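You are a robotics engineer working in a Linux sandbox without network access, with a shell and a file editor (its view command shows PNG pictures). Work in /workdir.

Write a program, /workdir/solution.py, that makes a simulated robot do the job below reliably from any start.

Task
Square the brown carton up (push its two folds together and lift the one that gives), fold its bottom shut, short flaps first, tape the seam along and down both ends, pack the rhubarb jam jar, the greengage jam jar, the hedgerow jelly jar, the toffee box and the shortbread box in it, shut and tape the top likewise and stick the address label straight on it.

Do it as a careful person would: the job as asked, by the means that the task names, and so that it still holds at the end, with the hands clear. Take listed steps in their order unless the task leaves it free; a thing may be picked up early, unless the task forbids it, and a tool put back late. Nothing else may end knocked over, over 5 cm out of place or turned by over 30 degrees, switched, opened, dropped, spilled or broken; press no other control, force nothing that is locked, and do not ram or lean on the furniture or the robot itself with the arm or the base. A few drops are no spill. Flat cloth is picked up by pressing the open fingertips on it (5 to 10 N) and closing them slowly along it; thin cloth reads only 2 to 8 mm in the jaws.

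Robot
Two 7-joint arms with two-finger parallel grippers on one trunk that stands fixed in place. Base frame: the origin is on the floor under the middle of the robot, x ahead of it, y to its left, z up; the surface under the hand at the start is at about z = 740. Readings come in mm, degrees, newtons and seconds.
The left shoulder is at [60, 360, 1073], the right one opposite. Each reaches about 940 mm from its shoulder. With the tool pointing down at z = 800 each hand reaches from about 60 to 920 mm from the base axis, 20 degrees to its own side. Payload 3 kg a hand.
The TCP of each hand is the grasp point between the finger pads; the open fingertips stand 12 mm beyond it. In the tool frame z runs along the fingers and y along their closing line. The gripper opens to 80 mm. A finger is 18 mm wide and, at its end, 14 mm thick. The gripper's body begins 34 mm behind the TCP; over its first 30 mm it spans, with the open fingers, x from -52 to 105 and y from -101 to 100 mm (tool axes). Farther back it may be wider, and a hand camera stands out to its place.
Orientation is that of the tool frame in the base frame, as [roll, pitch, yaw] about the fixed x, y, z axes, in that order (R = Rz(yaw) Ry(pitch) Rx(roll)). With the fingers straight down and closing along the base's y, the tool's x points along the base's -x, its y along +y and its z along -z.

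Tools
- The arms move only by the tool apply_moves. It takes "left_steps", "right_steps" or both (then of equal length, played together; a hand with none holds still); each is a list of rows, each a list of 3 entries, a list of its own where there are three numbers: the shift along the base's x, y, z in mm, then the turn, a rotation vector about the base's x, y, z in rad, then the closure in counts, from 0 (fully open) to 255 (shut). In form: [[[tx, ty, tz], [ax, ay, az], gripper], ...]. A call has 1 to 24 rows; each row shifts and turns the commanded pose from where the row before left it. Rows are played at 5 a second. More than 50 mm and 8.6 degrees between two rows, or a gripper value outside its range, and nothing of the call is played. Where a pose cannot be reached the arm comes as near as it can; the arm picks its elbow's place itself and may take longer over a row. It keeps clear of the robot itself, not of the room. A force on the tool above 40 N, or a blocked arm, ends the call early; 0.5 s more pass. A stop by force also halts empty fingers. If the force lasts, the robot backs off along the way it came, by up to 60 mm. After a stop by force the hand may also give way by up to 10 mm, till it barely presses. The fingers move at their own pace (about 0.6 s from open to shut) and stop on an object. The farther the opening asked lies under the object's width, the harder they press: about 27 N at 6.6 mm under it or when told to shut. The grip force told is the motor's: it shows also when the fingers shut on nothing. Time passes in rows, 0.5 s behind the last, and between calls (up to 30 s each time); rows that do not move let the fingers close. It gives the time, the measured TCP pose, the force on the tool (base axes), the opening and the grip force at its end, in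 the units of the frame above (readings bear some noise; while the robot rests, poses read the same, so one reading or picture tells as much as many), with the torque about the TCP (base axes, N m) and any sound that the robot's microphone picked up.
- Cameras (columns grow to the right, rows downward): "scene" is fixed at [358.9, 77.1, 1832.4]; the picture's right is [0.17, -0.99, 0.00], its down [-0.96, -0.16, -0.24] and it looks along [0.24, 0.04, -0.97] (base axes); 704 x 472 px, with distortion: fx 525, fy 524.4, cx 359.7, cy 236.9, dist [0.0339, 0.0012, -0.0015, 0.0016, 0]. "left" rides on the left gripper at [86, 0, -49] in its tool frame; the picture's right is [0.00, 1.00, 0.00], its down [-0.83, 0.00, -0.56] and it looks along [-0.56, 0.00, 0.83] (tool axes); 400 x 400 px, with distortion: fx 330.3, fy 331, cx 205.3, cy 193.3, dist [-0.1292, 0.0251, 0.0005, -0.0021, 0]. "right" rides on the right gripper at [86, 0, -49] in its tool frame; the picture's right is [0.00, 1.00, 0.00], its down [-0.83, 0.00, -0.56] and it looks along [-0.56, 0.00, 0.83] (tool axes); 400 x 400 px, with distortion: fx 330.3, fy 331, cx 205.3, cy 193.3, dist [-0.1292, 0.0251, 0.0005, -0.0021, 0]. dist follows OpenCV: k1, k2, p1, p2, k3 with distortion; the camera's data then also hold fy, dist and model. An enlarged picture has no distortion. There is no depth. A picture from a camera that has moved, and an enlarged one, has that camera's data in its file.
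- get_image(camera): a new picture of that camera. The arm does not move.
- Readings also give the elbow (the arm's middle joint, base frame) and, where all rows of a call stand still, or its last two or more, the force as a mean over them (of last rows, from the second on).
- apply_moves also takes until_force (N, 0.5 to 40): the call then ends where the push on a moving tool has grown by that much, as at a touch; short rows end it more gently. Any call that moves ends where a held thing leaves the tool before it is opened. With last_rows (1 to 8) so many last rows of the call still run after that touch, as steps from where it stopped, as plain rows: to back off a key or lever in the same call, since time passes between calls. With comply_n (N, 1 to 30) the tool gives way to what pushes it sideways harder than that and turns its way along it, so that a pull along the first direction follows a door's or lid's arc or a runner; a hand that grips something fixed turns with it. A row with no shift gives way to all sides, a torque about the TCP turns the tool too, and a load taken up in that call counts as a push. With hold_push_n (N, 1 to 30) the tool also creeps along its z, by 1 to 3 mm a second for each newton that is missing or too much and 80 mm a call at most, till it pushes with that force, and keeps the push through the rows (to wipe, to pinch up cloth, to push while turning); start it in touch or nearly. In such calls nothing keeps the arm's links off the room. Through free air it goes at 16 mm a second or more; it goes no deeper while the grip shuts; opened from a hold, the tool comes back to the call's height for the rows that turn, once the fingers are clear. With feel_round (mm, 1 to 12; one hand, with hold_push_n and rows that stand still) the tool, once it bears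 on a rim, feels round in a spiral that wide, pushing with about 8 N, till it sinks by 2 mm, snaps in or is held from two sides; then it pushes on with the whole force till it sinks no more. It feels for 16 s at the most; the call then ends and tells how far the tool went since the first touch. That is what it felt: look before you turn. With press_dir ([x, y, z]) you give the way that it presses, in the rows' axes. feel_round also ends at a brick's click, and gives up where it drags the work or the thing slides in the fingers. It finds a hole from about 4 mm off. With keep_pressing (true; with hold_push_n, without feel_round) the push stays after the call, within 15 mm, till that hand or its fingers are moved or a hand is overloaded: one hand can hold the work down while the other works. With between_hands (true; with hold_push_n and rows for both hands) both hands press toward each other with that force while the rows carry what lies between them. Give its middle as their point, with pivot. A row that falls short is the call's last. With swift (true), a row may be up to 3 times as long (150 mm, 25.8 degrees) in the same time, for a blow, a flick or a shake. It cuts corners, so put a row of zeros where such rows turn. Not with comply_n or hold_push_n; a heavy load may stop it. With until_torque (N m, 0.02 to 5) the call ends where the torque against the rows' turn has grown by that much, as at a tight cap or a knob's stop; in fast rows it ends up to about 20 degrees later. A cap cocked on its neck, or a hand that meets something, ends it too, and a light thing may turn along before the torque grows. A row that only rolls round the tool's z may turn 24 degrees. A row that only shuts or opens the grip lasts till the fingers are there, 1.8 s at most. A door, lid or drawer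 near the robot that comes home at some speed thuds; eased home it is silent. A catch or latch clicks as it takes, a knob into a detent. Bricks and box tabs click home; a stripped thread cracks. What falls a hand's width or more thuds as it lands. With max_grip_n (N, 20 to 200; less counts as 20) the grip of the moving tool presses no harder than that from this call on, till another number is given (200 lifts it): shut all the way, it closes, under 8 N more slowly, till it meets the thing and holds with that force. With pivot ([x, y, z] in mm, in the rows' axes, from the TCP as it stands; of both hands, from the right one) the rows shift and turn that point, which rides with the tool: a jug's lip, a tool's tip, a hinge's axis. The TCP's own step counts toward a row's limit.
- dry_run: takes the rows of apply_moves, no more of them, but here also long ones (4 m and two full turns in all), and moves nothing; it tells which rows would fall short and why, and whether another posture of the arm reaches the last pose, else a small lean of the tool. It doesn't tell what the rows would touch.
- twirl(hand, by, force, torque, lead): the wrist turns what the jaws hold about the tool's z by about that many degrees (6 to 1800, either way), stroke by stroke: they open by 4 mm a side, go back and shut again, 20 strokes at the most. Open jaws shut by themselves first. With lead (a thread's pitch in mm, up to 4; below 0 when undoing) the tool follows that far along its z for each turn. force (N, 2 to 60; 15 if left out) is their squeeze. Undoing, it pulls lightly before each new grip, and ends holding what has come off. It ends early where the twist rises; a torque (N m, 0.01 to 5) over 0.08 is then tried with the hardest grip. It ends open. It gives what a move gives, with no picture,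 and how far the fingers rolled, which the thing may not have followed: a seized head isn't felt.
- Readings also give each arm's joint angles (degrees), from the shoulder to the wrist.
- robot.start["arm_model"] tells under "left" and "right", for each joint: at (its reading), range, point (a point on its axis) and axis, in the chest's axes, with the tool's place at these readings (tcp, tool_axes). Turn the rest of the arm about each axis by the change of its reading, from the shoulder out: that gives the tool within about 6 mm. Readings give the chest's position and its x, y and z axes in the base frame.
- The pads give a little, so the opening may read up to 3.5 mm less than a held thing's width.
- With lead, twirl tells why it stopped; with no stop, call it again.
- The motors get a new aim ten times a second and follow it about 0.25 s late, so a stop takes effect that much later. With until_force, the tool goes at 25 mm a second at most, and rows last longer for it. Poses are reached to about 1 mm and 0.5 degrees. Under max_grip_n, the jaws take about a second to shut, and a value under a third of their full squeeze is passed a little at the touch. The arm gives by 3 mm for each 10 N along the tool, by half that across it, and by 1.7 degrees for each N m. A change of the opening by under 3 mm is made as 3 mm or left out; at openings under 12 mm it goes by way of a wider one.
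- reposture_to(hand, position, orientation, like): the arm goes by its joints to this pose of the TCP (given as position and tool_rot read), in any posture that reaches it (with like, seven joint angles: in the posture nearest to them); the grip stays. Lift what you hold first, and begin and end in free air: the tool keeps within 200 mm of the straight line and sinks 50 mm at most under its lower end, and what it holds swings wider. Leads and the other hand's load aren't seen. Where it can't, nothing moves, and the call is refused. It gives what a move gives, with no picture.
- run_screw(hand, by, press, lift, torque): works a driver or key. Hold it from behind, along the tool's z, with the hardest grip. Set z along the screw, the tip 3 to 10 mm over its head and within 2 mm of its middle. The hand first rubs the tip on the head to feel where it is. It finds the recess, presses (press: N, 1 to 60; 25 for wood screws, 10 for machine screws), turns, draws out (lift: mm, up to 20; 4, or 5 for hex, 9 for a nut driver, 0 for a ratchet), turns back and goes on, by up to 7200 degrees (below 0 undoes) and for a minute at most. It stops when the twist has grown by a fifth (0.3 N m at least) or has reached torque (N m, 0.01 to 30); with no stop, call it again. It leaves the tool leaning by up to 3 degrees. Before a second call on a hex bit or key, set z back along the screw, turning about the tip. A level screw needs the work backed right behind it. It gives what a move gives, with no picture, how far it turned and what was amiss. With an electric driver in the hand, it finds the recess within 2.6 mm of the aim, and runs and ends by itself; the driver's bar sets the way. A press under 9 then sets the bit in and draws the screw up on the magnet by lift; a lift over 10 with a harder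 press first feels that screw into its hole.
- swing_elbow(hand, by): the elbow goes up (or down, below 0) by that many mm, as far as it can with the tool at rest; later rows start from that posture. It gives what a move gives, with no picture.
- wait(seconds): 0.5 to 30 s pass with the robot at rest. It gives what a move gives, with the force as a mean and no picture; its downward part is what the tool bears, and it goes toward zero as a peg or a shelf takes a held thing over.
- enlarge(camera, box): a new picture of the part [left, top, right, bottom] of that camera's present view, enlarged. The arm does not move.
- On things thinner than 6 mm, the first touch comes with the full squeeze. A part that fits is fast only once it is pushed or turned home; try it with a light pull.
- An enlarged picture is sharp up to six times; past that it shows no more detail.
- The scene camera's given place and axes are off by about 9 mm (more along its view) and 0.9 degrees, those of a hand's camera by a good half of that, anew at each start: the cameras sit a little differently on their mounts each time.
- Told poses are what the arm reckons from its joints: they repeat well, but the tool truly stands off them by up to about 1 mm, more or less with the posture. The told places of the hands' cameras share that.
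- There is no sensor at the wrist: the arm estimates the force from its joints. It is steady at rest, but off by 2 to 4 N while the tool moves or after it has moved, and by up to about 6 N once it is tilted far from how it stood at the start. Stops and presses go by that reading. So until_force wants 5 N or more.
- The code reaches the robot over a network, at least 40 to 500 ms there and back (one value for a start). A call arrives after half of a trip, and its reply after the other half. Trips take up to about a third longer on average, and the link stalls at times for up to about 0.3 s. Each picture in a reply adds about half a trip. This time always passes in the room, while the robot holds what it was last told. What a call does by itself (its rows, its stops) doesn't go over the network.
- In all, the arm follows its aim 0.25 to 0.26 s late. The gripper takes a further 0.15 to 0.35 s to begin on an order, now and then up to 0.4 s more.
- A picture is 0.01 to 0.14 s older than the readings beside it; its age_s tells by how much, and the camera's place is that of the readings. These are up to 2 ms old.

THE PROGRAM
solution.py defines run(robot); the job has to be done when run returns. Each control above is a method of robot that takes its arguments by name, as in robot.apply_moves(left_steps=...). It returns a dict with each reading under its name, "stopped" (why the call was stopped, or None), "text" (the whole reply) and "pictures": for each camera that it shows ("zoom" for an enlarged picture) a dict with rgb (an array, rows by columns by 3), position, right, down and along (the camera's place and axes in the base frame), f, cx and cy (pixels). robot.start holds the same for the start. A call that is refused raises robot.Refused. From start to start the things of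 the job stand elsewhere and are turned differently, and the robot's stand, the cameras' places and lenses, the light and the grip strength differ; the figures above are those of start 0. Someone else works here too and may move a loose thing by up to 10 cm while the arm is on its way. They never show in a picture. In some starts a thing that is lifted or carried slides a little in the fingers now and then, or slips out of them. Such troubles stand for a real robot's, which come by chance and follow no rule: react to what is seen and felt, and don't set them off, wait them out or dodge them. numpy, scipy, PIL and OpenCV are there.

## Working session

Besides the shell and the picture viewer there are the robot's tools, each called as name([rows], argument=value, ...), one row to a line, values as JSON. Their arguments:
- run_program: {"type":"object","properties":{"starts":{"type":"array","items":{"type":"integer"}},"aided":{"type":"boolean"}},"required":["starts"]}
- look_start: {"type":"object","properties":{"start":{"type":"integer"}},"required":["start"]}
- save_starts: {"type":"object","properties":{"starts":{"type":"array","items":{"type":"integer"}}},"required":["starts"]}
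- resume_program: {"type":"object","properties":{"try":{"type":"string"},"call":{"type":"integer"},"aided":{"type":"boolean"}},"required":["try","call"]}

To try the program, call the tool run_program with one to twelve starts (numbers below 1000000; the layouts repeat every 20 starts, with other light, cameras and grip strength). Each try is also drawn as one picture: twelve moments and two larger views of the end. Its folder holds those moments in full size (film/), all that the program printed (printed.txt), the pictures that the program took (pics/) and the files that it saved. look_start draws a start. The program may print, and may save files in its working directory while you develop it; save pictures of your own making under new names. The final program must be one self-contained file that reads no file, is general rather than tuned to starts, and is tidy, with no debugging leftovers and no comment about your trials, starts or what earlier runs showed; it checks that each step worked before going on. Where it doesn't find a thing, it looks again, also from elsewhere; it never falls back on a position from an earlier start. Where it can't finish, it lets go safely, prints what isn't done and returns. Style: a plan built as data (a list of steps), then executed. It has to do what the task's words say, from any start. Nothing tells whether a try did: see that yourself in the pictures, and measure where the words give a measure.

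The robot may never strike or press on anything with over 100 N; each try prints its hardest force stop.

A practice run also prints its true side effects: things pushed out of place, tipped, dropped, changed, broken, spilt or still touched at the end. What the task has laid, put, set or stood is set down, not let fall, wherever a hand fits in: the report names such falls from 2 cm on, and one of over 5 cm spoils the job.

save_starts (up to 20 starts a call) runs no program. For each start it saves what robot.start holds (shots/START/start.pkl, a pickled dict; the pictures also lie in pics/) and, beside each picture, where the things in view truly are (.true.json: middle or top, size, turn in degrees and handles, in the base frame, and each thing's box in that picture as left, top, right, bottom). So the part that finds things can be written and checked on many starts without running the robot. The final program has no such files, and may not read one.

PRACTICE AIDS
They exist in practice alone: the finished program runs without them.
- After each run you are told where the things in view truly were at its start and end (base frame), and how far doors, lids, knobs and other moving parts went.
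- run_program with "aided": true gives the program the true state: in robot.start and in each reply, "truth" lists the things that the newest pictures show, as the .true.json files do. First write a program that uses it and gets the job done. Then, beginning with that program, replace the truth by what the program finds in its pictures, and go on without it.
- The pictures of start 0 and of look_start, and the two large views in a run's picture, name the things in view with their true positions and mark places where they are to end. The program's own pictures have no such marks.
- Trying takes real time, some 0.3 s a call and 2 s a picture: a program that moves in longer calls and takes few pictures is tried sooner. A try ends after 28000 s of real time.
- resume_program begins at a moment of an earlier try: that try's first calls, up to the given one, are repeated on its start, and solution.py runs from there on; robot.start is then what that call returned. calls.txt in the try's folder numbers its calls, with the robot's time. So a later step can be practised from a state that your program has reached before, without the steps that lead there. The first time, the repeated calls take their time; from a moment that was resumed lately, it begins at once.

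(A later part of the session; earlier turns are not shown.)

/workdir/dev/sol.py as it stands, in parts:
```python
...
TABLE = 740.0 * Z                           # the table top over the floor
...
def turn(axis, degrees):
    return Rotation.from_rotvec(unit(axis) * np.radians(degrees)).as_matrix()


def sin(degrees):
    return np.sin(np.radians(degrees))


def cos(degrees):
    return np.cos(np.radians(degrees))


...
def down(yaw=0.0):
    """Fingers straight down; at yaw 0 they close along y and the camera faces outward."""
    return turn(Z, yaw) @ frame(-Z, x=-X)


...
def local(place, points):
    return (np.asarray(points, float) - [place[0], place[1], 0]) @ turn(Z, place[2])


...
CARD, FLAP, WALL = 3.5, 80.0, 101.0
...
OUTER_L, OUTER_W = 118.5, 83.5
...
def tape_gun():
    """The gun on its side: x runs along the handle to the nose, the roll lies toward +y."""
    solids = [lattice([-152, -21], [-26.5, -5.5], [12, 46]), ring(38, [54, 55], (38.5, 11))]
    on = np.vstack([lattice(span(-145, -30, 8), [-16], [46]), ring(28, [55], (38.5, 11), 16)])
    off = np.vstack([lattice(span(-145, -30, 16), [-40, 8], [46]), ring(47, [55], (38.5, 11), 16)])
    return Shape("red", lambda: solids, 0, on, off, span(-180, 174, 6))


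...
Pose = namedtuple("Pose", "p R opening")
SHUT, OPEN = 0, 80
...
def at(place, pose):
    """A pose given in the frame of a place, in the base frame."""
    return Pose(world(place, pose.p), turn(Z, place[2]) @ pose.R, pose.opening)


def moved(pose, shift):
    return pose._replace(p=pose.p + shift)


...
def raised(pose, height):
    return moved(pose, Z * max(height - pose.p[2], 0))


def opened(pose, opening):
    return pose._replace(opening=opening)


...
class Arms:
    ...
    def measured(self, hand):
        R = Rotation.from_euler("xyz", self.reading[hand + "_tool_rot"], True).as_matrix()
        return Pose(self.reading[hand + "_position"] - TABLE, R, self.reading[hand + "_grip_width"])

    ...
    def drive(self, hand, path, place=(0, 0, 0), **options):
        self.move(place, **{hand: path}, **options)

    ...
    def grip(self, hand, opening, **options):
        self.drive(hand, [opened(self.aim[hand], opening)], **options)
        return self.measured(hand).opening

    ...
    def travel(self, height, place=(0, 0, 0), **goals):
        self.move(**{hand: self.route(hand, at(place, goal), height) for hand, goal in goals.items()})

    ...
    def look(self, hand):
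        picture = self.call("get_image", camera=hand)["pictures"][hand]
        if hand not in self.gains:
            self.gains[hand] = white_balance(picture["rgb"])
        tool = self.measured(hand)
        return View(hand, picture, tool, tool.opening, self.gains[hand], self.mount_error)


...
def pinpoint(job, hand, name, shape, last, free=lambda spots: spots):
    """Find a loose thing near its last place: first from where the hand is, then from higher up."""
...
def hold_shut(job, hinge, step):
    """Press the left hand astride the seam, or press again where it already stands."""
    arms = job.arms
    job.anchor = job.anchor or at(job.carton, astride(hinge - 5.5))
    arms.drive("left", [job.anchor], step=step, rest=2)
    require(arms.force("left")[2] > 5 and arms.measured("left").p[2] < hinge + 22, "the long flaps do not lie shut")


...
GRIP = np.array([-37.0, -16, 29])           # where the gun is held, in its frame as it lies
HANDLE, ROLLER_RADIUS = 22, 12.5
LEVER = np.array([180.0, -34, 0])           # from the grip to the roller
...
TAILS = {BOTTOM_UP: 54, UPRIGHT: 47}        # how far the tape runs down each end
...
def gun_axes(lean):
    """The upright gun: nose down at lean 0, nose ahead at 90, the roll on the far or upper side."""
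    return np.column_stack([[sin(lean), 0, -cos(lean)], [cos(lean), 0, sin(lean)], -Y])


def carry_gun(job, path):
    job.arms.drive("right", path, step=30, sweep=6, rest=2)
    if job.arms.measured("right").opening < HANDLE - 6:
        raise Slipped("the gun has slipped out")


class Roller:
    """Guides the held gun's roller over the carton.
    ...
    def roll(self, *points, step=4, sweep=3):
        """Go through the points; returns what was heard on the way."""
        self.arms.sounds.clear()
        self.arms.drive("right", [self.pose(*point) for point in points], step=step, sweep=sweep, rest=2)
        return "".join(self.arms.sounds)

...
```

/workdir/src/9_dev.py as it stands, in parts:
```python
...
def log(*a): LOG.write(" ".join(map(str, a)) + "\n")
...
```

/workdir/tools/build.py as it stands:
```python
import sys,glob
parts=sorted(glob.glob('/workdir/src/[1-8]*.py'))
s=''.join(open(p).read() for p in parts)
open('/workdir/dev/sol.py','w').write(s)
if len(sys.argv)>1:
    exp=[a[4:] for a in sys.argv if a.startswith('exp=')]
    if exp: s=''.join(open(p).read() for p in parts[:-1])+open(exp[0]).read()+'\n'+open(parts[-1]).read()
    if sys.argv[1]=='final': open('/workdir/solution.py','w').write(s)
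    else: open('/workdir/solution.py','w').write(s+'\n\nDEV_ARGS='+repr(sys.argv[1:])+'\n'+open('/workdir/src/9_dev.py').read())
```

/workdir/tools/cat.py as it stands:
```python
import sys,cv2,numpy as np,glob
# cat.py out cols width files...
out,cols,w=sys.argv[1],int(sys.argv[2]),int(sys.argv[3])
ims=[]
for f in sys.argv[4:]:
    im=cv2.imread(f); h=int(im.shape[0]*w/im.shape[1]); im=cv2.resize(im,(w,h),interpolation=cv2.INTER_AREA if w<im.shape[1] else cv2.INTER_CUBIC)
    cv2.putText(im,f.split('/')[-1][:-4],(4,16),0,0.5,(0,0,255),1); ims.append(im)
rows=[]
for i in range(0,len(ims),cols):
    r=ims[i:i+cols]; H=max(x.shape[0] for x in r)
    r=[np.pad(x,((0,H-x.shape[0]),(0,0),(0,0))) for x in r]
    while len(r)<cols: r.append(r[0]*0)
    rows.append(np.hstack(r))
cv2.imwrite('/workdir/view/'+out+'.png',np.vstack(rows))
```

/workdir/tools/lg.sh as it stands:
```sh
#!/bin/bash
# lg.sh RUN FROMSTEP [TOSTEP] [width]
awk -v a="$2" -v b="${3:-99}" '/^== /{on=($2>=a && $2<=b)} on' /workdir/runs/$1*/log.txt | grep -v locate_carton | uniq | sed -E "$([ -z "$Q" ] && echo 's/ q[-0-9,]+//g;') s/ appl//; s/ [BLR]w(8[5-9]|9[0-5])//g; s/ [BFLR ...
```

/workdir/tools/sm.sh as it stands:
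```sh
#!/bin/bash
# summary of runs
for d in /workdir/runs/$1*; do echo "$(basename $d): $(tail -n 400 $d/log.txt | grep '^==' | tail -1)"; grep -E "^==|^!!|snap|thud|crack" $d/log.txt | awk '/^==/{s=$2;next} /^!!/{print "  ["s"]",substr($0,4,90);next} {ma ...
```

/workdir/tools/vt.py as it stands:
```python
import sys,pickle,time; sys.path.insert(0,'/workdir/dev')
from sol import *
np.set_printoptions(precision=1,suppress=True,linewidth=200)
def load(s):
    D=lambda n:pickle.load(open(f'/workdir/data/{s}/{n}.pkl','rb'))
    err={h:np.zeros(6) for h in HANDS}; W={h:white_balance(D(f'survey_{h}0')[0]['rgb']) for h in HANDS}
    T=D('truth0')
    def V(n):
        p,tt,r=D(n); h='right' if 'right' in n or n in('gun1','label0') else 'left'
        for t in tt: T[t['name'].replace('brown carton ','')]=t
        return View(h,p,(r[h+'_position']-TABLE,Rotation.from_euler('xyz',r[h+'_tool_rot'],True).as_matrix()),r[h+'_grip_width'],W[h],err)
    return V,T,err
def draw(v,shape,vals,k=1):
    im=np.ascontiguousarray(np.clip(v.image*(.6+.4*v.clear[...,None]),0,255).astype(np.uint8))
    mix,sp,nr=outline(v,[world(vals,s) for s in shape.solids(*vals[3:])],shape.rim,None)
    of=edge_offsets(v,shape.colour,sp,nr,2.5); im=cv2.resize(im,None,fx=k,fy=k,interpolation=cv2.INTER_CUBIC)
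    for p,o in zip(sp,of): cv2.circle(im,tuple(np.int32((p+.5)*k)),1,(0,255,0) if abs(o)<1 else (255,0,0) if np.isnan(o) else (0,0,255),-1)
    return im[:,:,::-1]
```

```bash
cd /workdir && tools/sm.sh 071_start43; tools/lg.sh 071_start43 2 4 200 | tail -60; cat runs/071_start43/printed.txt | cut -c1-200
```

```text
071_start43: == 20 pack the shortbread box @337 t=795 AGAIN
  [20] pack the shortbread box: the shortbread box is not between the fingers
  [20] pack the shortbread box: there is no room to take the shortbread box
  [20] pack the shortbread box: there is no room to take the shortbread box
  [20] pack the shortbread box: there is no room to take the shortbread box
  [20] pack the shortbread box: there is no room to take the shortbread box
  [20] pack the shortbread box: there is no room to take the shortbread box
  [20] Not done: pack the shortbread box; fold the short top flaps; fold the long top flaps; tape
30 pinpoint:720 |l 388,353,367 F3,2,-0 w80 (604,57,742 y-76.0 t0) 
 fit gold [479.6 304.6 0. ] -> [482.5 299.3 0. ] [46]
32 carry:826 |l 451,210,158 F2,0,0 w68 (604,57,742 y-76.0 t0) Bw178 
34 pinpoint:720 |l 361,263,366 F2,1,1 w80 (604,57,742 y-76.0 t0) 
36 pinpoint:720 |l 504,300,366 F2,2,2 w80 (604,57,742 y-76.0 t0) 
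 fit gold [454.8 211. 0. ] -> [455.4 213.1 0. ] [100]
38 carry:826 |l 634,318,156 F2,1,1 w58 (604,57,742 y-76.0 t0) Bw178 
 fit blue [642.7 325.5 10. ] -> [642.6 324.7 14.5] [92]
40 carry:826 |l 742,382,152 F1,1,1 w58 (604,57,742 y-76.0 t0) 
 fit yellow [746.2 381.2 50. ] -> [742.2 380.6 49. ] [85]
 est [623. -21.4 13.9]
== 4 clear the work spot @41 t=82 
42 carry:826 |l 636,320,157 F2,2,2 w58 (604,57,742 y-76.0 t0) Bw178 
 fit blue [642.6 324.7 4.5] -> [642.4 325.3 14.5] [65]
44 carry:826 |l 636,321,97 F3,2,1 w58 (604,57,742 y-76.0 t0) Bw178 
45 take:869 |l 636,321,52 F2,1,3 w58 (604,57,742 y-76.0 t0) 
46 take:870 |l 636,321,52 F2,1,2 w40 <toff -9,1,22 t0> (604,57,742 y-76.0 t0) 
47 carry:826 |l 640,372,72 F2,0,1 w40 <toff -10,0,22 t0> (604,57,742 y-76.0 t0) 
48 set_down:581 |l 641,372,52 F3,1,0 w40 <toff -8,-0,22 t0> (604,57,742 y-76.0 t0) 
49 set_aside:938 |l 641,372,52 F2,2,1 w58 (604,57,742 y-76.0 t0) 
50 set_aside:939 |l 640,372,112 F2,1,2 w58 (604,57,742 y-76.0 t0) 
51 carry:826 |l 640,384,155 F2,1,2 w58 (604,57,742 y-76.0 t0) 
52 carry:826 |l 640,385,157 F2,1,1 w58 (604,57,742 y-76.0 t0) 
 fit blue [638. 382. 90.] -> [643.1 384.1 90.3] [69]
54 carry:826 |l 482,295,158 F2,2,2 w68 (604,57,742 y-76.0 t0) Bw178 
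56 pinpoint:720 |l 391,348,366 F3,2,1 w80 (604,57,742 y-76.0 t0) 
 fit gold [482.5 299.3 0. ] -> [482.1 298.1 -0. ] [100]
58 carry:826 |l 482,294,99 F2,1,2 w68 (604,57,742 y-76.0 t0) Bw178 
59 take:869 |l 482,294,53 F2,1,2 w68 (604,57,742 y-76.0 t0) Bw178 
60 take:870 |l 482,294,53 F2,1,1 w49 <rhub 4,0,22 t0> (604,57,742 y-76.0 t0) Bw178 
61 carry:826 |l 479,372,74 F2,2,1 w49 <rhub 5,0,22 t0> (604,57,742 y-76.0 t0) 
62 set_down:581 |l 479,372,54 F2,2,0 w49 <rhub 4,-0,22 t0> (604,57,742 y-76.0 t0) 
63 set_aside:938 |l 479,372,54 F3,1,2 w68 (604,57,742 y-76.0 t0) 
64 set_aside:939 |l 479,372,114 F3,0,1 w68 (604,57,742 y-76.0 t0) 
65 carry:826 |l 479,372,158 F3,2,1 w68 (604,57,742 y-76.0 t0) 
67 pinpoint:720 |l 388,424,366 F2,2,2 w80 (604,57,742 y-76.0 t0) 
 fit gold [476.7 379. -0. ] -> [477. 376.2 -0. ] [54]
69 carry:826 |l 597,232,157 F2,2,2 w68 (604,57,742 y-76.0 t0) Bw178 
 fit gold [594.5 236.8 0. ] -> [597.1 237. -0. ] [82]
71 carry:826 |l 596,233,98 F2,1,0 w68 (604,57,742 y-76.0 t0) Bw178 
72 take:869 |l 596,233,53 F1,1,2 w68 (604,57,742 y-76.0 t0) Bw178 
73 take:870 |l 596,233,54 F-0,1,2 w49 <gree 1,-0,22 t0> (604,57,742 y-76.0 t0) Bw178 
74 carry:826 |l 712,288,73 F1,0,0 w49 <gree 1,0,22 t0> (604,57,742 y-76.0 t0) Bw178 
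75 set_down:581 |l 712,288,54 F2,2,1 w49 <gree 1,1,23 t0> (604,57,742 y-76.0 t0) Bw178 
76 set_aside:938 |l 712,288,54 F2,2,2 w68 (604,57,742 y-76.0 t0) Bw178 
77 set_aside:939 |l 712,289,113 F2,1,1 w68 (604,57,742 y-76.0 t0) Bw178 
78 carry:826 |l 712,289,158 F2,1,1 w68 (604,57,742 y-76.0 t0) Bw178 
 fit gold [712.7 295. -0. ] -> [711.6 291.6 -0. ] [100]
80 carry:826 |l 454,209,158 F2,2,2 w68 (604,57,742 y-76.0 t0) Bw178 
 fit gold [452.4 216.1 0. ] -> [454.4 213. 0. ] [100]
82 carry:826 |l 453,210,98 F2,2,2 w68 (604,57,742 y-76.0 t0) Bw178 
83 take:869 |l 454,209,53 F2,1,1 w68 (604,57,742 y-76.0 t0) Bw178 
84 take:870 |l 454,209,53 F3,2,1 w50 <hedg 1,0,22 t0> (604,57,742 y-76.0 t0) Bw178 
85 carry:826 |l 425,414,73 F2,1,0 w50 <hedg 1,-0,21 t0> (604,57,742 y-76.0 t0) 
86 set_down:581 |l 425,414,54 F2,0,1 w50 <hedg 1,-0,21 t0> (604,57,742 y-76.0 t0) 
87 set_aside:938 |l 425,414,53 F2,1,1 w68 (604,57,742 y-76.0 t0) 
88 set_aside:939 |l 425,414,113 F2,1,2 w68 (604,57,742 y-76.0 t0) 
89 carry:826 |l 424,414,158 F2,1,1 w68 (604,57,742 y-76.0 t0) 
 fit gold [423. 421. 0.] -> [425. 416.4 -0. ] [100]
 est [623. -21.4 13.9]
pack the shortbread box: the shortbread box is not between the fingers
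pack the shortbread box: there is no room to take the shortbread box
pack the shortbread box: there is no room to take the shortbread box
pack the shortbread box: there is no room to take the shortbread box
pack the shortbread box: there is no room to take the shortbread box
pack the shortbread box: there is no room to take the shortbread box
Not done: pack the shortbread box; fold the short top flaps; fold the long top flaps; tape the top; put the ta
```

```bash
cd /workdir && cat > dev/exp_wall2.py <<'EOF'
def tape_seam(job, attempt, hinge):
    arms, top = job.arms, hinge + CARD / 2
    spy = arms.robot
    def pitch():
        h = arms.measured('right'); g = spy.T['red tape gun']
        d = (np.array(g['centre']) - TABLE - h.p) @ h.R
        return d
    def note(tag):
        r = arms.reading; h = arms.measured('right'); g = spy.T['red tape gun']
        hand = local(job.carton, h.p)
        log('   NOTE', tag, 'F', np.round(r['right_ft_force'], 1), 'M', [round(x, 2) for x in r['right_moment']], 'grip', r['right_grasp_force'], r['right_grip_width'], 'hand', hand, 'd', pitch(), {k: g[k] for k in ('centre', 'yaw', 'tilt')})
    hold_shut(job, hinge, 4)
    arms.travel(220, job.gun, right=Pose(GRIP + 150 * Z, down(), OPEN))
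    job.gun = pinpoint(job, "right", "tape gun", tape_gun(), job.gun)[0]
    arms.drive("right", [Pose(GRIP + 46 * Z, down(), OPEN)], job.gun)
    arms.drive("right", [Pose(GRIP, down(), OPEN)], job.gun, until_force=20)
    arms.grip("right", 30); note('half')
    arms.drive("right", [Pose(GRIP + 13 * X, down(), 30)], job.gun, step=3, rest=1); note(13)
    arms.grip("right", SHUT); note('shut'); arms.look('right')
    LEVER[0] -= 10
    carton, tail, roller = job.carton, TAILS[hinge], Roller(job, top)
    lifted = opened(moved(arms.aim["right"], 100 * Z), SHUT)
    carry_gun(job, [lifted]); note('lifted'); arms.look('right')
    carry_gun(job, [Pose(raised(lifted, 280).p + 30 * Y, gun_axes(90) @ down(), SHUT),
                    at(carton, Pose(np.array([160, -225, top + 200]), gun_axes(20) @ down(), SHUT)),
                    roller.pose(OUTER_L, 40, 0, -5, gap=18), roller.pose(OUTER_L, -tail, 0, -5, gap=12)])
    note('free'); arms.look('right')
    droop = spy.T['red tape gun']['tilt'] - 90
    plain = roller.pose
    def pose(x, z, facing, lean, press=0, gap=0):
        normal, gun = np.array([cos(facing), 0, sin(facing)]), gun_axes(lean)
        p = [x, 0, top + z] + normal * (ROLLER_RADIUS + gap)
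        return at(carton, Pose(p - gun @ LEVER, gun @ turn(Y, -droop) @ down(), SHUT))
    roller.pose = pose
    roller.roll((OUTER_L, -tail, 0, -5, 0, 12)); note('levelled'); arms.look('right')
    for gap in (3, 0, -2, -4, -6, -9, -12, -15, -18):
        heard = roller.roll((OUTER_L, -tail, 0, -5, 0, gap)); note(('gap', gap, heard))
        if gap <= -2:
            heard += roller.roll((OUTER_L, -30, 0, -5, 0, gap), step=6); note(('up', gap, heard))
            if 'rip' in heard: break
            roller.roll((OUTER_L, -30, 0, -5, 0, 4), (OUTER_L, -tail, 0, -5, 0, 4))
    arms.look('right')
    raise StopIteration
EOF
python3 tools/build.py tries=1 from=071_start50:11 exp=dev/exp_wall2.py && grep "== 11" runs/071_start50/log.txt | head -1; sed -n 1,227p src/30_vision.py
```

```text
== 11 tape the bottom @177 t=445 
# ------------------------------------------------------------------ vision

# Ranges of log(red / green) and log(green / blue) after white balance, and the mix of the
# channels that drops at the thing's outline.
COLOURS = {"card": ((0.10, 0.29), (0.09, 0.44), (1, 0, -1)),
           "brown": ((0.10, 0.50), (0.09, 0.80), None),
           "ink": ((0.07, 0.80), (0.07, 1.00), (1, 0, -1)),
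           "gold": ((0.00, 0.19), (0.30, 0.72), (0.4, 0.6, -1)),
           "yellow": ((0.08, 0.30), (0.66, 1.60), (0.4, 0.6, -1)),
           "blue": ((-0.70, -0.14), (-0.80, -0.26), (-1, 0, 1)),
           "red": ((0.33, 1.60), (-0.20, 0.20), (1, -1.8, 0.8)),
           "dark": ((-0.18, 0.01), (-0.22, -0.04), None),
           "white": ((-0.07, 0.07), (-0.09, 0.10), (0.3, 0.4, 0.3))}
CANVAS, MIDDLE = 440, 220.0


def white_balance(rgb):
    """Channel gains that make the table top, the largest bright and even patch, grey."""
    image = cv2.GaussianBlur(rgb.astype(np.float32), (0, 0), 1.5)
    level, kernel = image.min(2), np.ones((9, 9))
    even = cv2.morphologyEx(level, cv2.MORPH_GRADIENT, kernel) < 0.1 * level
    bright = even & (level > np.percentile(level, 70))
    unclipped = bright & (image.max(2) < 245)
    grey = np.median(image[unclipped if unclipped.sum() > 2000 else bright], axis=0)
    return grey.mean() / grey


class View:
    """A hand camera's picture, freed of distortion, and where it was taken from."""

    def __init__(self, hand, picture, tool, opening, gains, mount_error):
        self.hand, self.focal, self.mount_error = hand, picture["f"], mount_error
        self.origin = picture["position"] - TABLE
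        self.axes = np.column_stack([picture["right"], picture["down"], picture["along"]])
        lens = np.array([[picture["f"], 0, picture["cx"]], [0, picture["fy"], picture["cy"]], [0, 0, 1]])
        ideal = np.array([[self.focal, 0, MIDDLE], [0, self.focal, MIDDLE], [0, 0, 1]])
        u, v = cv2.initUndistortRectifyMap(lens, np.array(picture["dist"], float), None, ideal,
                                           (CANVAS, CANVAS), cv2.CV_32FC1)
        raw = cv2.remap(picture["rgb"].astype(np.float32), u, v, cv2.INTER_LINEAR, borderMode=cv2.BORDER_REPLICATE)
        self.glare = raw.max(2) > 247
        self.image = cv2.GaussianBlur(raw * np.float32(gains), (0, 0), 0.6)
        self.level = self.image.mean(2) / np.percentile(self.image.mean(2), 85)
        rows, columns = picture["rgb"].shape[:2]
        self.clear = np.float32((u > 1) & (v > 1) & (u < columns - 2) & (v < rows - 2))
        self.clear[[0, -1]] = self.clear[:, [0, -1]] = 0
        for side in (1, -1):
            finger = np.vstack([lattice([-13, 13], [opening / 2 - 3, opening / 2 + 19], [15]),
                                lattice([-15, 15], [opening / 2 - 3, opening / 2 + 31], [-22, -34])])
            corners = self.project(finger * [1, side, 1] @ tool[1].T + tool[0])
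            cv2.fillConvexPoly(self.clear, cv2.convexHull(np.int32(corners)), 0)
        self.masks = {}

    def project(self, points, error=None):
        error = self.mount_error[self.hand] if error is None else error
        seen = ((points - self.origin) @ self.axes - error[:3]) @ Rotation.from_rotvec(error[3:], True).as_matrix()
        return MIDDLE + self.focal * seen[..., :2] / np.maximum(seen[..., 2:], 1)

    def mask(self, colour):
        if colour not in self.masks:
            logs = np.log(cv2.GaussianBlur(self.image, (0, 0), 0.6) + 4)
            (a0, a1), (b0, b1), _ = COLOURS[colour]
            a, b = logs[..., 0] - logs[..., 1], logs[..., 1] - logs[..., 2]
            mask = (a > a0) & (a < a1) & (b > b0) & (b < b1)
            if colour == "gold":
                mask |= self.gleam(mask | (self.glare & (b > 0.1)))
            if colour == "white":
                mask = mask & (self.level > 0.5) | self.glare
            if colour == "dark":
                mask &= self.level < 0.62
            self.masks[colour] = np.float32(mask)
        return self.masks[colour]

    def gleam(self, gold):
        """Glare on the lids: small overexposed patches that are mostly ringed with gold."""
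        count, labels = cv2.connectedComponents(np.uint8(self.glare))
        rims = cv2.dilate(np.float32(labels), np.ones((5, 5))).astype(int) * ~self.glare
        ringed = np.bincount(rims[gold], minlength=count) > 0.4 * np.bincount(rims.ravel(), minlength=count)
        ringed[0] = False
        return cv2.morphologyEx(np.uint8(ringed[labels] | gold), cv2.MORPH_CLOSE, np.ones((3, 3))) > 0


def pick(image, pixels):
    """Values of an image at the nearest pixels; those outside read as its edge."""
    index = np.clip(np.rint(pixels).astype(int), 0, CANVAS - 1)
    return image[index[..., 1], index[..., 0]]


def share(views, colour, points):
    """The part of the points (last axis but one) that shows the colour, and the part in sight."""
    hits = seen = 0
    for view in views:
        pixels = view.project(points)
        clear = pick(view.clear, pixels)
        hits, seen = hits + clear * pick(view.mask(colour), pixels), seen + clear
    in_sight = (seen > 0).sum(-1)
    return (hits / np.maximum(seen, 1)).sum(-1) / np.maximum(in_sight, 0.7 * points.shape[-2]), in_sight / points.shape[-2]


def search(views, shape, spots, yaws=None):
    """The place, out of these spots and yaws, where the shape matches best, and its score."""
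    best = (-np.inf, None)
    shifts = np.column_stack([spots, np.zeros(len(spots))])[:, None]
    for yaw in shape.yaws if yaws is None else yaws:
        on = share(views, shape.colour, world((0, 0, yaw), shape.on) + shifts)[0]
        likely = np.argsort(-on)[:200]
        score = on[likely] - 0.6 * share(views, shape.colour, world((0, 0, yaw), shape.off) + shifts[likely])[0]
        if score.max() > best[0]:
            best = (score.max(), np.append(spots[likely[score.argmax()]], yaw))
    return best[1], best[0]


def around(centre, reach, step):
    return lattice(span(-reach, reach, step), span(-reach, reach, step)) + np.asarray(centre)[:2]


def silhouette(view, solids, error=None):
    cover = np.zeros((CANVAS, CANVAS), np.uint8)
    for solid in solids:
        pixels = np.clip(view.project(solid, error), -3000, 3000)
        cv2.fillConvexPoly(cover, cv2.convexHull(np.int32(np.rint(pixels * 16))), 1, shift=4)
    return cover


def card_coverage(views, solids):
    """The pixels of card that the solids cover, less those that are no card, not even in deep shadow."""
    return sum((silhouette(view, solids) * view.clear
                * (view.mask("card") - (1 - view.mask("brown")) * (view.level > 0.25))).sum() for view in views)


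def outline(view, solids, lowest, error):
    """Points on the outline of the solids, as mixes of two corners, with outward image normals."""
    corners, first, found = np.vstack(solids), 0, []
    for solid in solids:
        own = np.clip(view.project(solid, error), -3000, 3000)
        hull = cv2.convexHull(np.float32(own), returnPoints=False).ravel()
        for i, j in zip(hull, np.roll(hull, 1)):
            edge = own[j] - own[i]
            length = np.linalg.norm(edge)
            if min(solid[i, 2], solid[j, 2]) >= lowest and length > 1:
                normal = np.array([edge[1], -edge[0]]) / length
                normal *= np.sign(normal @ (own[i] - own.mean(0)))
                count = max(1, int(length / 5))
                found += [(first + i, first + j, (k + 0.5) / count, *normal) for k in range(count)]
        first += len(solid)
    found = np.array(found).reshape(-1, 5)
    mix = np.zeros((len(found), len(corners)))
    for column, weight in ((0, 1 - found[:, 2]), (1, found[:, 2])):
        mix[np.arange(len(found)), found[:, column].astype(int)] = weight
    normals, spots = found[:, 3:], view.project(mix @ corners, error)
    keep = (pick(silhouette(view, solids, error), spots + 2.5 * normals) == 0) & (pick(view.clear, spots) > 0)
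    return mix[keep], spots[keep], normals[keep]


def edge_offsets(view, colour, spots, normals, reach):
    """How far along each normal the colour ends (NaN where it does not), in pixels."""
    steps = np.arange(-reach - 3, reach + 3.25, 0.5)
    probes = np.float32(spots[:, None] + steps[:, None] * normals[:, None])

    def profile(image):
        return cv2.remap(image, probes[..., 0], probes[..., 1], cv2.INTER_LINEAR)

    signal = profile(view.image @ np.float32(COLOURS[colour][2]))
    mask, clear = profile(view.mask(colour)), profile(view.clear)
    drop = signal[:, 4:-8] - signal[:, 8:-4]
    valid = (mask[:, :-12] > 0.5) & (clear[:, :-12] * clear[:, 12:] > 0.99) & (drop > 5)
    if colour != "white":
        valid &= mask[:, 12:] < 0.5
    offsets = steps[6:-6]
    peak = (drop * valid * (1 - 0.5 * (offsets / reach) ** 2)).argmax(1)
    near = np.abs(offsets - offsets[peak][:, None]) <= 1.5
    weight = near * np.maximum(drop - 0.5 * drop[np.arange(len(peak)), peak][:, None], 0)
    return np.where(valid.any(1), (weight * offsets).sum(1) / (weight.sum(1) + 1e-9), np.nan)


def fit(views, shape, guess, spread, reaches=(10, 5, 2.5), calibrate=False):
    """Lay the shape's outline on the edges in the pictures.

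    The parameters are a place and what else the shape takes; with calibrate, the cameras'
    mounting errors follow. Returns them and, for each view, the matched part of the outline.
    """
    size = len(guess)
    prior, spread = np.array(guess, float), np.array(spread, float)
    if calibrate:
        prior, spread = np.r_[prior, np.zeros(12)], np.r_[spread, np.tile([5, 5, 10, 0.6, 0.6, 0.6], 2)]

    def solids(values):
        return [world(values, solid) for solid in shape.solids(*values[3:size])]

    def error(view, values):
        return values[size:].reshape(2, 6)[HANDS.index(view.hand)] if calibrate else None

    def misses(values, matches):
        corners = np.vstack(solids(values))
        return [((view.project(mix @ corners, error(view, values)) - edges) * normals).sum(1)
                for view, mix, edges, normals, _ in matches]

    values = prior.copy()
    for reach in reaches:
        matches = []
        for view in views:
            mix, spots, normals = outline(view, solids(values), shape.rim, error(view, values))
            offsets = edge_offsets(view, shape.colour, spots, normals, reach) if len(spots) else np.zeros(0)
            hit = ~np.isnan(offsets)
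            matches.append((view, mix[hit], (spots + offsets[:, None] * normals)[hit], normals[hit], len(spots)))
        scale = reach / 5
        values = least_squares(lambda v: np.concatenate(misses(v, matches) + [0.3 * (v - prior) / spread]),
                               values, bounds=(prior - 3 * spread, prior + 3 * spread), x_scale=spread,
                               loss="cauchy", f_scale=scale, max_nfev=25).x
    return values, np.array([(np.abs(miss) < 1.5).sum() / max(match[4], 8)
                             for miss, match in zip(misses(values, matches), matches)])


def table_edges(views):
    """The x of the table's front edge and the y of its left edge: where the pale top meets the floor."""
    xs, ys = span(160, 760, 4), span(-320, 720, 4)
    pale = 0
    for view in views:
        top = cv2.morphologyEx(view.mask("white"), cv2.MORPH_OPEN, np.ones((7, 7)))
        pale = np.maximum(pale, pick(top * view.clear, view.project(lattice(xs, ys, [0]))))
    pale = pale.reshape(len(xs), len(ys))
    rows = np.flatnonzero(np.convolve(pale.mean(1) > 0.15, np.ones(8), "valid") == 8)
    if not len(rows):
        return None
    columns = np.flatnonzero(np.convolve(pale[rows[0]:].mean(0) > 0.3, np.ones(4), "valid") == 4)
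    return (xs[rows[0]], ys[columns[-1] + 3]) if len(columns) else None
```

resume_program(try="071_start50", call=177, aided=true)

```text
start 50: the program ran to its end; ended at 504 s after 33 calls; force stops 0; side effects: parcel back bottom is still touched; parcel front bottom is still touched; parcel gun is still touched; picture: runs/073_start50/film.png
truly, at the start (base frame, mm): brown carton middle [615.0, -17.0, 742.0], turned -99.0 degrees; rhubarb jam jar middle [684.0, 194.0, 771.0], turned 172.0 degrees; brown carton inside top [571.0, -10.0, 823.0], turned -99.0 degrees; greengage jam jar middle [541.0, 341.0, 771.0], turned -164.0 degrees; hedgerow jelly jar middle [751.0, 338.0, 771.0], turned -71.0 degrees; toffee box middle [778.0, 215.0, 770.0], turned 135.0 degrees; shortbread box middle [505.0, 256.0, 767.0], turned -9.0 degrees; address label middle [663.0, -525.0, 815.0], turned -87.0 degrees; brown carton back wall middle [590.0, -175.0, 751.0], turned to 178.0 degrees (shut 90.0, open 0.0); brown carton back bottom flap middle [499.0, -160.0, 751.0], turned to 0.0 degrees (shut 90.0, open 0.0); brown carton back top flap middle [680.0, -189.0, 751.0], turned to 0.0 degrees (shut 90.0, open 0.0); red tape gun middle [601.0, -366.0, 769.0], turned 1.0 degrees; brown carton front bottom flap middle [525.0, -2.0, 742.0], turned to 0.0 degrees (shut 90.0, open 0.0); brown carton left wall middle [620.0, 18.0, 748.0], turned to 2.0 degrees (shut 90.0, open 0.0); brown carton front top flap middle [705.0, -31.0, 742.0], turned to 0.0 degrees (shut 90.0, open 0.0); brown carton left bottom flap middle [534.0, 32.0, 748.0], turned to 0.0 degrees (shut 90.0, open 0.0)
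truly, at the end (base frame, mm): brown carton middle [542.0, 163.0, 871.0], turned -180.0 degrees; rhubarb jam jar middle [712.0, 273.0, 771.0], turned -143.0 degrees; brown carton inside top [542.0, 82.0, 916.0], turned -180.0 degrees; greengage jam jar middle [520.0, 358.0, 771.0], turned -164.0 degrees; hedgerow jelly jar middle [751.0, 338.0, 771.0], turned -71.0 degrees; toffee box middle [779.0, 214.0, 770.0], turned 180.0 degrees; shortbread box middle [605.0, 358.0, 767.0], turned 0.0 degrees; address label middle [663.0, -525.0, 815.0], turned -87.0 degrees; brown carton right bottom flap middle [465.0, 81.0, 918.0], turned to 90.1 degrees (shut 90.0, open 0.0); red tape gun middle [726.0, 81.0, 1028.0], turned -178.0 degrees; brown carton right wall middle [424.0, 81.0, 871.0], turned to 89.3 degrees (shut 90.0, open 0.0); brown carton back bottom flap middle [540.0, 40.0, 922.0], turned to 90.3 degrees (shut 90.0, open 0.0); brown carton front bottom flap middle [542.0, 123.0, 922.0], turned to 90.3 degrees (shut 90.0, open 0.0); brown carton back wall middle [540.0, 0.0, 871.0], turned to 90.7 degrees (shut 90.0, open 0.0); brown carton right top flap middle [424.0, 82.0, 784.0], turned to -0.0 degrees (shut 90.0, open 0.0); brown carton left bottom flap middle [617.0, 82.0, 918.0], turned to 90.0 degrees (shut 90.0, open 0.0)
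truly, parts that move: brown carton back wall turns from 90 (shut) to 0 (open) degrees: 178 at the start, 90.7 to 178 on the way, 90.7 at the end; brown carton back bottom flap turns from 90 (shut) to 0 (open) degrees: 0 at the start, 0 to 90.3 on the way, 90.3 at the end; brown carton back top flap turns from 90 (shut) to 0 (open) degrees: 0 at the start, 0 to 0.2 on the way, 0.2 at the end; brown carton front bottom flap turns from 90 (shut) to 0 (open) degrees: 0 at the start, 0 to 90.3 on the way, 90.3 at the end; brown carton left wall turns from 90 (shut) to 0 (open) degrees: 2 at the start, 2 to 2 on the way, 2 at the end; brown carton front top flap turns from 90 (shut) to 0 (open) degrees: 0 at the start, 0 to 0 on the way, 0 at the end; brown carton left bottom flap turns from 90 (shut) to 0 (open) degrees: 0 at the start, 0 to 90.1 on the way, 90 at the end; brown carton right bottom flap turns from 90 (shut) to 0 (open) degrees: 90.1 at the start, 90.1 to 90.1 on the way, 90.1 at the end
stopped
```

```bash
cd /workdir; grep NOTE runs/073_start50/log.txt | cut -c1-260; ls runs/073_start50/pics runs/073_start50/views; cat tools/rv.py; rm -f view/out.png; python3 tools/cat.py out 3 400 $(ls runs/073_start50/pics/*right.png | tail -5)
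```

```text
   NOTE half F [ 0.4 -0.9  1.1] M [-0.01, 0.09, 0.05] grip 0.0 30.1 hand [  18.6 -466.1   28.8] d [-43.4  17.    0.4] {'centre': [601.0, -366.0, 769.0], 'yaw': 1.0, 'tilt': 0}
   NOTE 13 F [-0.8 -0.3 -0.8] M [-0.1, 0.07, -0.05] grip 0.1 30.1 hand [  32.1 -466.5   29.1] d [-29.9  17.7   0.5] {'centre': [601.0, -366.0, 769.0], 'yaw': 1.0, 'tilt': 0}
   NOTE shut F [-0.4 -0.5 -0.7] M [-0.06, 0.1, -0.14] grip 22.7 22.0 hand [  32.  -466.6   29.4] d [-29.9  17.9   0.8] {'centre': [601.0, -366.0, 769.0], 'yaw': 1.0, 'tilt': 0}
   NOTE lifted F [-0.5 -0.8 -5.5] M [-0.06, 0.16, -0.09] grip 23.1 22.0 hand [  32.  -465.5  129.2] d [-30.   17.7   1.3] {'centre': [601.0, -365.0, 868.0], 'yaw': 1.0, 'tilt': 1}
   NOTE free F [-0.8 -2.8 -2.2] M [-0.32, 0.12, -0.05] grip 23.0 22.0 hand [191.5  -0.  295.2] d [-29.9  16.5   1.6] {'centre': [746.0, 83.0, 1004.0], 'yaw': 172.0, 'tilt': 91}
   NOTE levelled F [-0.6 -2.2 -2.3] M [-0.37, 0.13, 0.0] grip 22.8 22.0 hand [191.2  -0.1 294.7] d [-30.4  16.7   1. ] {'centre': [746.0, 82.0, 1003.0], 'yaw': 179.0, 'tilt': 90}
   NOTE ('gap', 3, '') F [ 1.1 -3.1 -2.3] M [-0.28, 0.2, 0.21] grip 22.8 22.0 hand [182.7  -0.4 294.8] d [-29.5  17.1   1.2] {'centre': [738.0, 82.0, 1004.0], 'yaw': 179.0, 'tilt': 90}
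   NOTE ('gap', 0, '') F [ 0.7 -2.8 -1.9] M [-0.35, 0.28, 0.16] grip 22.9 22.0 hand [179.5   0.  294.9] d [-29.6  17.4   0.8] {'centre': [735.0, 82.0, 1004.0], 'yaw': 179.0, 'tilt': 90}
   NOTE ('gap', -2, '') F [ 1.8 -2.5 -1.6] M [-0.39, -0.01, 0.08] grip 23.4 22.0 hand [177.9  -0.6 294.6] d [-30.3  17.1   1.7] {'centre': [733.0, 82.0, 1003.0], 'yaw': -176.0, 'tilt': 90}
   NOTE ('up', -2, '') F [ 0.5 -2.5 -3.5] M [-0.2, 0.04, -0.11] grip 22.8 22.0 hand [178.1  -0.4 319.1] d [-29.8  16.8   1.4] {'centre': [733.0, 82.0, 1028.0], 'yaw': -176.0, 'tilt': 90}
   NOTE ('gap', -4, '') F [ 2.9 -1.9 -2.4] M [-0.21, -0.17, 0.08] grip 22.6 22.0 hand [175.9  -0.8 294.8] d [-29.7  16.6   1.6] {'centre': [731.0, 82.0, 1004.0], 'yaw': 180.0, 'tilt': 90}
   NOTE ('up', -4, '') F [ 1.5 -2.8 -5. ] M [-0.11, -0.32, -0.13] grip 23.2 22.0 hand [176.   -0.9 319.5] d [-30.4  16.6   1.8] {'centre': [731.0, 82.0, 1028.0], 'yaw': 180.0, 'tilt': 90}
   NOTE ('gap', -6, '') F [ 3.7 -3.  -3.4] M [-0.19, -0.38, 0.19] grip 22.2 22.0 hand [175.1  -0.8 295.4] d [-30.3  17.3   1.7] {'centre': [731.0, 82.0, 1004.0], 'yaw': 179.0, 'tilt': 90}
   NOTE ('up', -6, '') F [ 2.2 -2.5 -4.6] M [-0.07, -0.4, -0.13] grip 22.6 22.0 hand [174.6  -1.2 319.4] d [-30.4  16.8   1. ] {'centre': [730.0, 81.0, 1028.0], 'yaw': 179.0, 'tilt': 90}
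   NOTE ('gap', -9, '') F [ 5.3 -2.6 -2.5] M [-0.35, -0.37, 0.27] grip 22.6 22.1 hand [172.3  -0.8 295.6] d [-29.5  17.    1.7] {'centre': [728.0, 82.0, 1005.0], 'yaw': -180.0, 'tilt': 90}
   NOTE ('up', -9, '') F [ 2.8 -2.5 -3.3] M [-0.26, -0.34, 0.14] grip 22.8 22.1 hand [172.5  -0.7 319. ] d [-29.9  17.9   1.6] {'centre': [729.0, 82.0, 1028.0], 'yaw': -179.0, 'tilt': 90}
   NOTE ('gap', -12, '') F [ 5.9 -1.9 -2.1] M [-0.23, -0.49, 0.23] grip 23.1 22.3 hand [169.3  -1.4 295.6] d [-30.5  18.    1.2] {'centre': [726.0, 81.0, 1004.0], 'yaw': 180.0, 'tilt': 90}
   NOTE ('up', -12, 'heard: rip') F [ 2.7 -2.2 -4. ] M [-0.26, -0.48, -0.07] grip 22.5 22.5 hand [168.8  -1.7 319.4] d [-30.2  18.6   1.6] {'centre': [726.0, 81.0, 1028.0], 'yaw': -178.0, 'tilt': 90}
runs/073_start50/pics:
220_right.json
220_right.png
226_right.json
226_right.png
228_right.json
228_right.png
232_right.json
232_right.png
234_right.json
234_right.png
252_right.json
252_right.png

runs/073_start50/views:
180.pkl
186.pkl
188.pkl
191.pkl
193.pkl
210.pkl
import sys,glob; sys.path.insert(0,'/workdir/tools')
from vt import *
def rview(run,n):
    d=glob.glob(f'/workdir/runs/{run}*')[0]
    hand,pic,tool,gains,err,T,seen,step=pickle.load(open(f'{d}/views/{int(n):03d}.pkl','rb'))
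    return View(hand,pic,tool,tool[2],gains,err),T
def show(ims,cols=3,name='out'):
    while len(ims)%cols: ims.append(ims[0]*0)
    cv2.imwrite(f'/workdir/view/{name}.png',np.vstack([np.hstack(ims[i:i+cols]) for i in range(0,len(ims),cols)]))
def raw(v): return np.ascontiguousarray(np.clip(v.image,0,255).astype(np.uint8)[:,:,::-1])
if __name__=='__main__': show([raw(rview(sys.argv[1],n)[0]) for n in sys.argv[2:]],min(3,len(sys.argv)-2))
```

View /workdir/view/out.png

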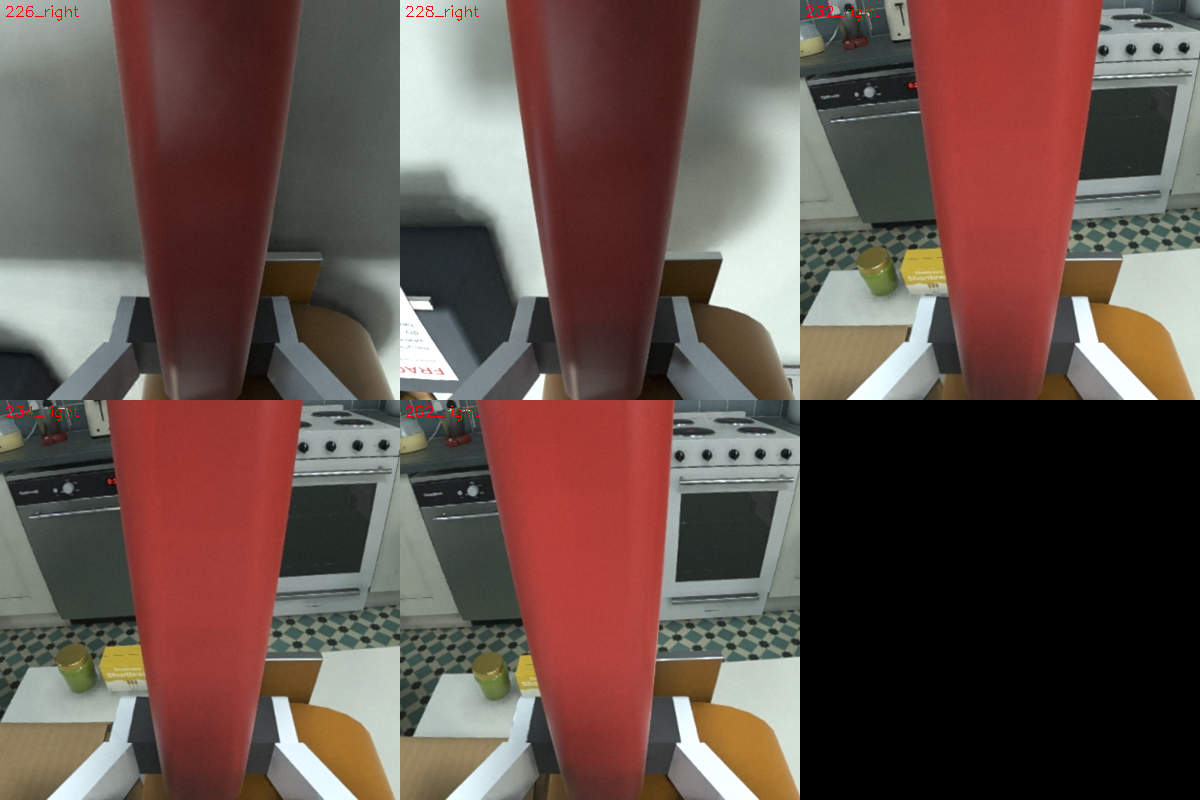

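```bash
cd /workdir && cat tools/ed.py; cat tools/mock.py | head -60; grep -h "grip_handle\|take_gun" runs/06[3-9]*/log.txt runs/07[01]*/log.txt | grep -o "<red [^>]*>" | sort | uniq -c | sort -k3 | head -40
```

```text
def sub(f,a,b):
    import glob
    f=glob.glob('/workdir/src/%s*.py'%f)[0]
    s=open(f).read(); assert s.count(a)==1,(f,s.count(a),a); open(f,'w').write(s.replace(a,b,1))
def cut(f,a,b,new):
    import glob
    f=glob.glob('/workdir/src/%s*.py'%f)[0]; s=open(f).read(); i=s.index(a); j=s.index(b,i) if b else len(s); open(f,'w').write(s[:i]+new+s[j:])
import sys; sys.path.insert(0,'/workdir/dev')
import warnings; warnings.simplefilter('ignore')
import os,types, traceback, collections, re
sol=types.ModuleType('sol'); sys.modules['sol']=sol; exec(compile(re.sub(r'if last - height < 2','height = 11.5\n            if gap < 0',open('/workdir/dev/sol.py').read().replace('- HANDLE) > 3','- HANDLE) > 99')),'/workdir/dev/sol.py','exec'),sol.__dict__)
from sol import *
from kin import K, armdist
np.set_printoptions(precision=0,suppress=True,linewidth=200)
class Mock:
    class Refused(Exception): pass
    def __init__(s):
        s.P={h:[np.array([450.,SIDE[h]*400,1100]),down(),80] for h in HANDS}; s.q={h:K[h].ik(*s.P[h][:2],[0,0,0,130,0,50,0])[0] for h in HANDS}; s.start=s.read(); s.worst={}; s.n=0; s.hands=[]
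    def read(s):
        r={'stopped':None,'text':'heard: rip, snap','pictures':{}}
        for h,(p,R,w) in s.P.items(): r.update({h+'_position':(p).tolist(),h+'_tool_rot':Rotation.from_matrix(R).as_euler('xyz',True),h+'_grip_width':max(w,50),h+'_ft_force':[0,0,0]})
        return r
    def apply_moves(s,**kw):
        s.n+=1; rows={h:kw[h+'_steps'] for h in HANDS if h+'_steps' in kw}; fr=[f for f in traceback.extract_stack()[:-1] if f.name not in ('call','play','move','drive','both','grip','travel','roll')][-1]; key=f'{fr.name}:{fr.lineno}'
        for i in range(len(next(iter(rows.values())))):
            for h in rows:
                d,a,g=rows[h][i]; assert np.linalg.norm(d)<=50 and np.degrees(np.linalg.norm(a))<8.6
                s.P[h]=[s.P[h][0]+d,Rotation.from_rotvec(a).as_matrix()@s.P[h][1],80-g*80/255]
                q,e=K[h].ik(*s.P[h][:2],s.q[h],it=4,null=.02); s.q[h],e=K[h].ik(*s.P[h][:2],q,it=15)
                w=s.worst.setdefault(key,[0,(999,),None]); 
                if e>w[0]: w[0]=e; w[2]=(h,s.q[h].round())
            w[1]=min(w[1],armdist(s.q['left'],s.q['right'])[0])
        if 'v' in sys.argv and 'label' in key: print(key,s.q['right'].round(),(K['right'].fk(s.q['right'])[2][[3,5]]-TABLE).ravel())
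        return s.read()
    def reposture_to(s,hand,position,orientation,like):
        s.n+=1; s.P[hand][:2]=np.array(position),Rotation.from_euler('xyz',orientation,True).as_matrix(); s.q[hand],e=K[hand].ik(*s.P[hand][:2],like)
        if e>2: print('reposture fails',hand,position)
        return s.read()
    def wait(s,**k): s.n+=1; return s.read()
sol.share=lambda *a:(1,1); sol.require=lambda *a:None; sol.card_coverage=lambda *a:0
Arms.look=lambda s,h:None
PLAN[:]=[p for p in PLAN if p.action is not check_tape]
sol.search=lambda v,sh,spots,yaws=None:(np.r_[spots.mean(0),0 if yaws is None else np.mean(yaws)],1)
sol.fit=lambda v,sh,g,*a,**k:(np.array(g,float),np.ones(1))
sol.pinpoint=lambda job,hand,name,shape,last,free=None:(last,None)
def go(front,gun,label,leaf,first=5):
    m=Mock(); job=Job(m); job.gun=np.array(gun,float); job.label=np.array(label,float); job.leaflet=np.array([leaf,0,0.]); job.front=front
    src=open('/workdir/dev/sol.py').read(); a=src.index("    y = job.gun[1] + 424"); exec('if 1:\n'+src[a:src.index('\n\n',a)],{**globals(),'job':job})
    job.carton=job.squaring_spot.copy(); job.goods={g.name:np.array([400+70*i,job.squaring_spot[1]+380,0]) for i,g in enumerate(GOODS)}
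    for st in PLAN[first:]: st.action(job,0,*st.arguments)
    print(job.squaring_spot,job.taping_spot,m.n,'calls')
    for k,w in m.worst.items():
        if w[0]>2 or w[1][0]<140: print('  ',k,'err %.0f'%w[0],'arms',w[1],w[2] if w[0]>2 else '')
if __name__=='__main__':
    for a in [(408,(615,-311,-1),(685,-470,0),835),(458,(688,-203,-2),(735,-370,0),900),(258,(537,-342,1),(519,-527,0),735),(308,(578,-157,5),(546,-329,0),770),(458,(619,-373,5),(685,-520,0),900)][:int(os.environ.get('N',9))]: go(*a)
      1 <red  -36,17,18 t0>
      1 <red  -36,18,16 t0>
      2 <red  -37,17,-0 t0>
      1 <red  -37,17,-1 t0>
      2 <red  -37,17,0 t0>
      1 <red  -37,17,15 t0>
      3 <red  -37,17,16 t0>
      1 <red  -37,17,17 t0>
      1 <red  -37,18,-0 t0>
      1 <red  -37,18,-1 t0>
      1 <red  -37,18,0 t0>
      1 <red  -37,18,17 t0>
      1 <red  -38,17,-0 t0>
      2 <red  -38,17,-1 t0>
      1 <red  -38,17,15 t0>
      1 <red  -38,17,16 t0>
      1 <red  -38,18,-0 t0>
      1 <red  -38,18,-1 t0>
      4 <red  -38,18,0 t0>
      1 <red  -38,18,17 t0>
      1 <red  -39,17,-0 t0>
      1 <red  -39,17,0 t0>
      3 <red  -39,17,1 t0>
      1 <red  -39,17,16 t0>
      2 <red  -39,17,17 t0>
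      1 <red  -39,17,18 t0>
      1 <red  -39,18,-0 t0>
      1 <red  -39,18,15 t0>
      1 <red  -40,17,13 t0>
      1 <red  -40,17,17 t0>
      1 <red  -40,18,0 t0>
      1 <red  -40,18,1 t0>
      2 <red  -41,17,-0 t0>
      1 <red  -41,17,-1 t0>
      1 <red  -41,17,14 t0>
      2 <red  -41,17,17 t0>
      1 <red  -41,18,-0 t0>
      1 <red  -41,18,0 t0>
      1 <red  -41,18,15 t0>
      2 <red  -41,18,17 t0>
```

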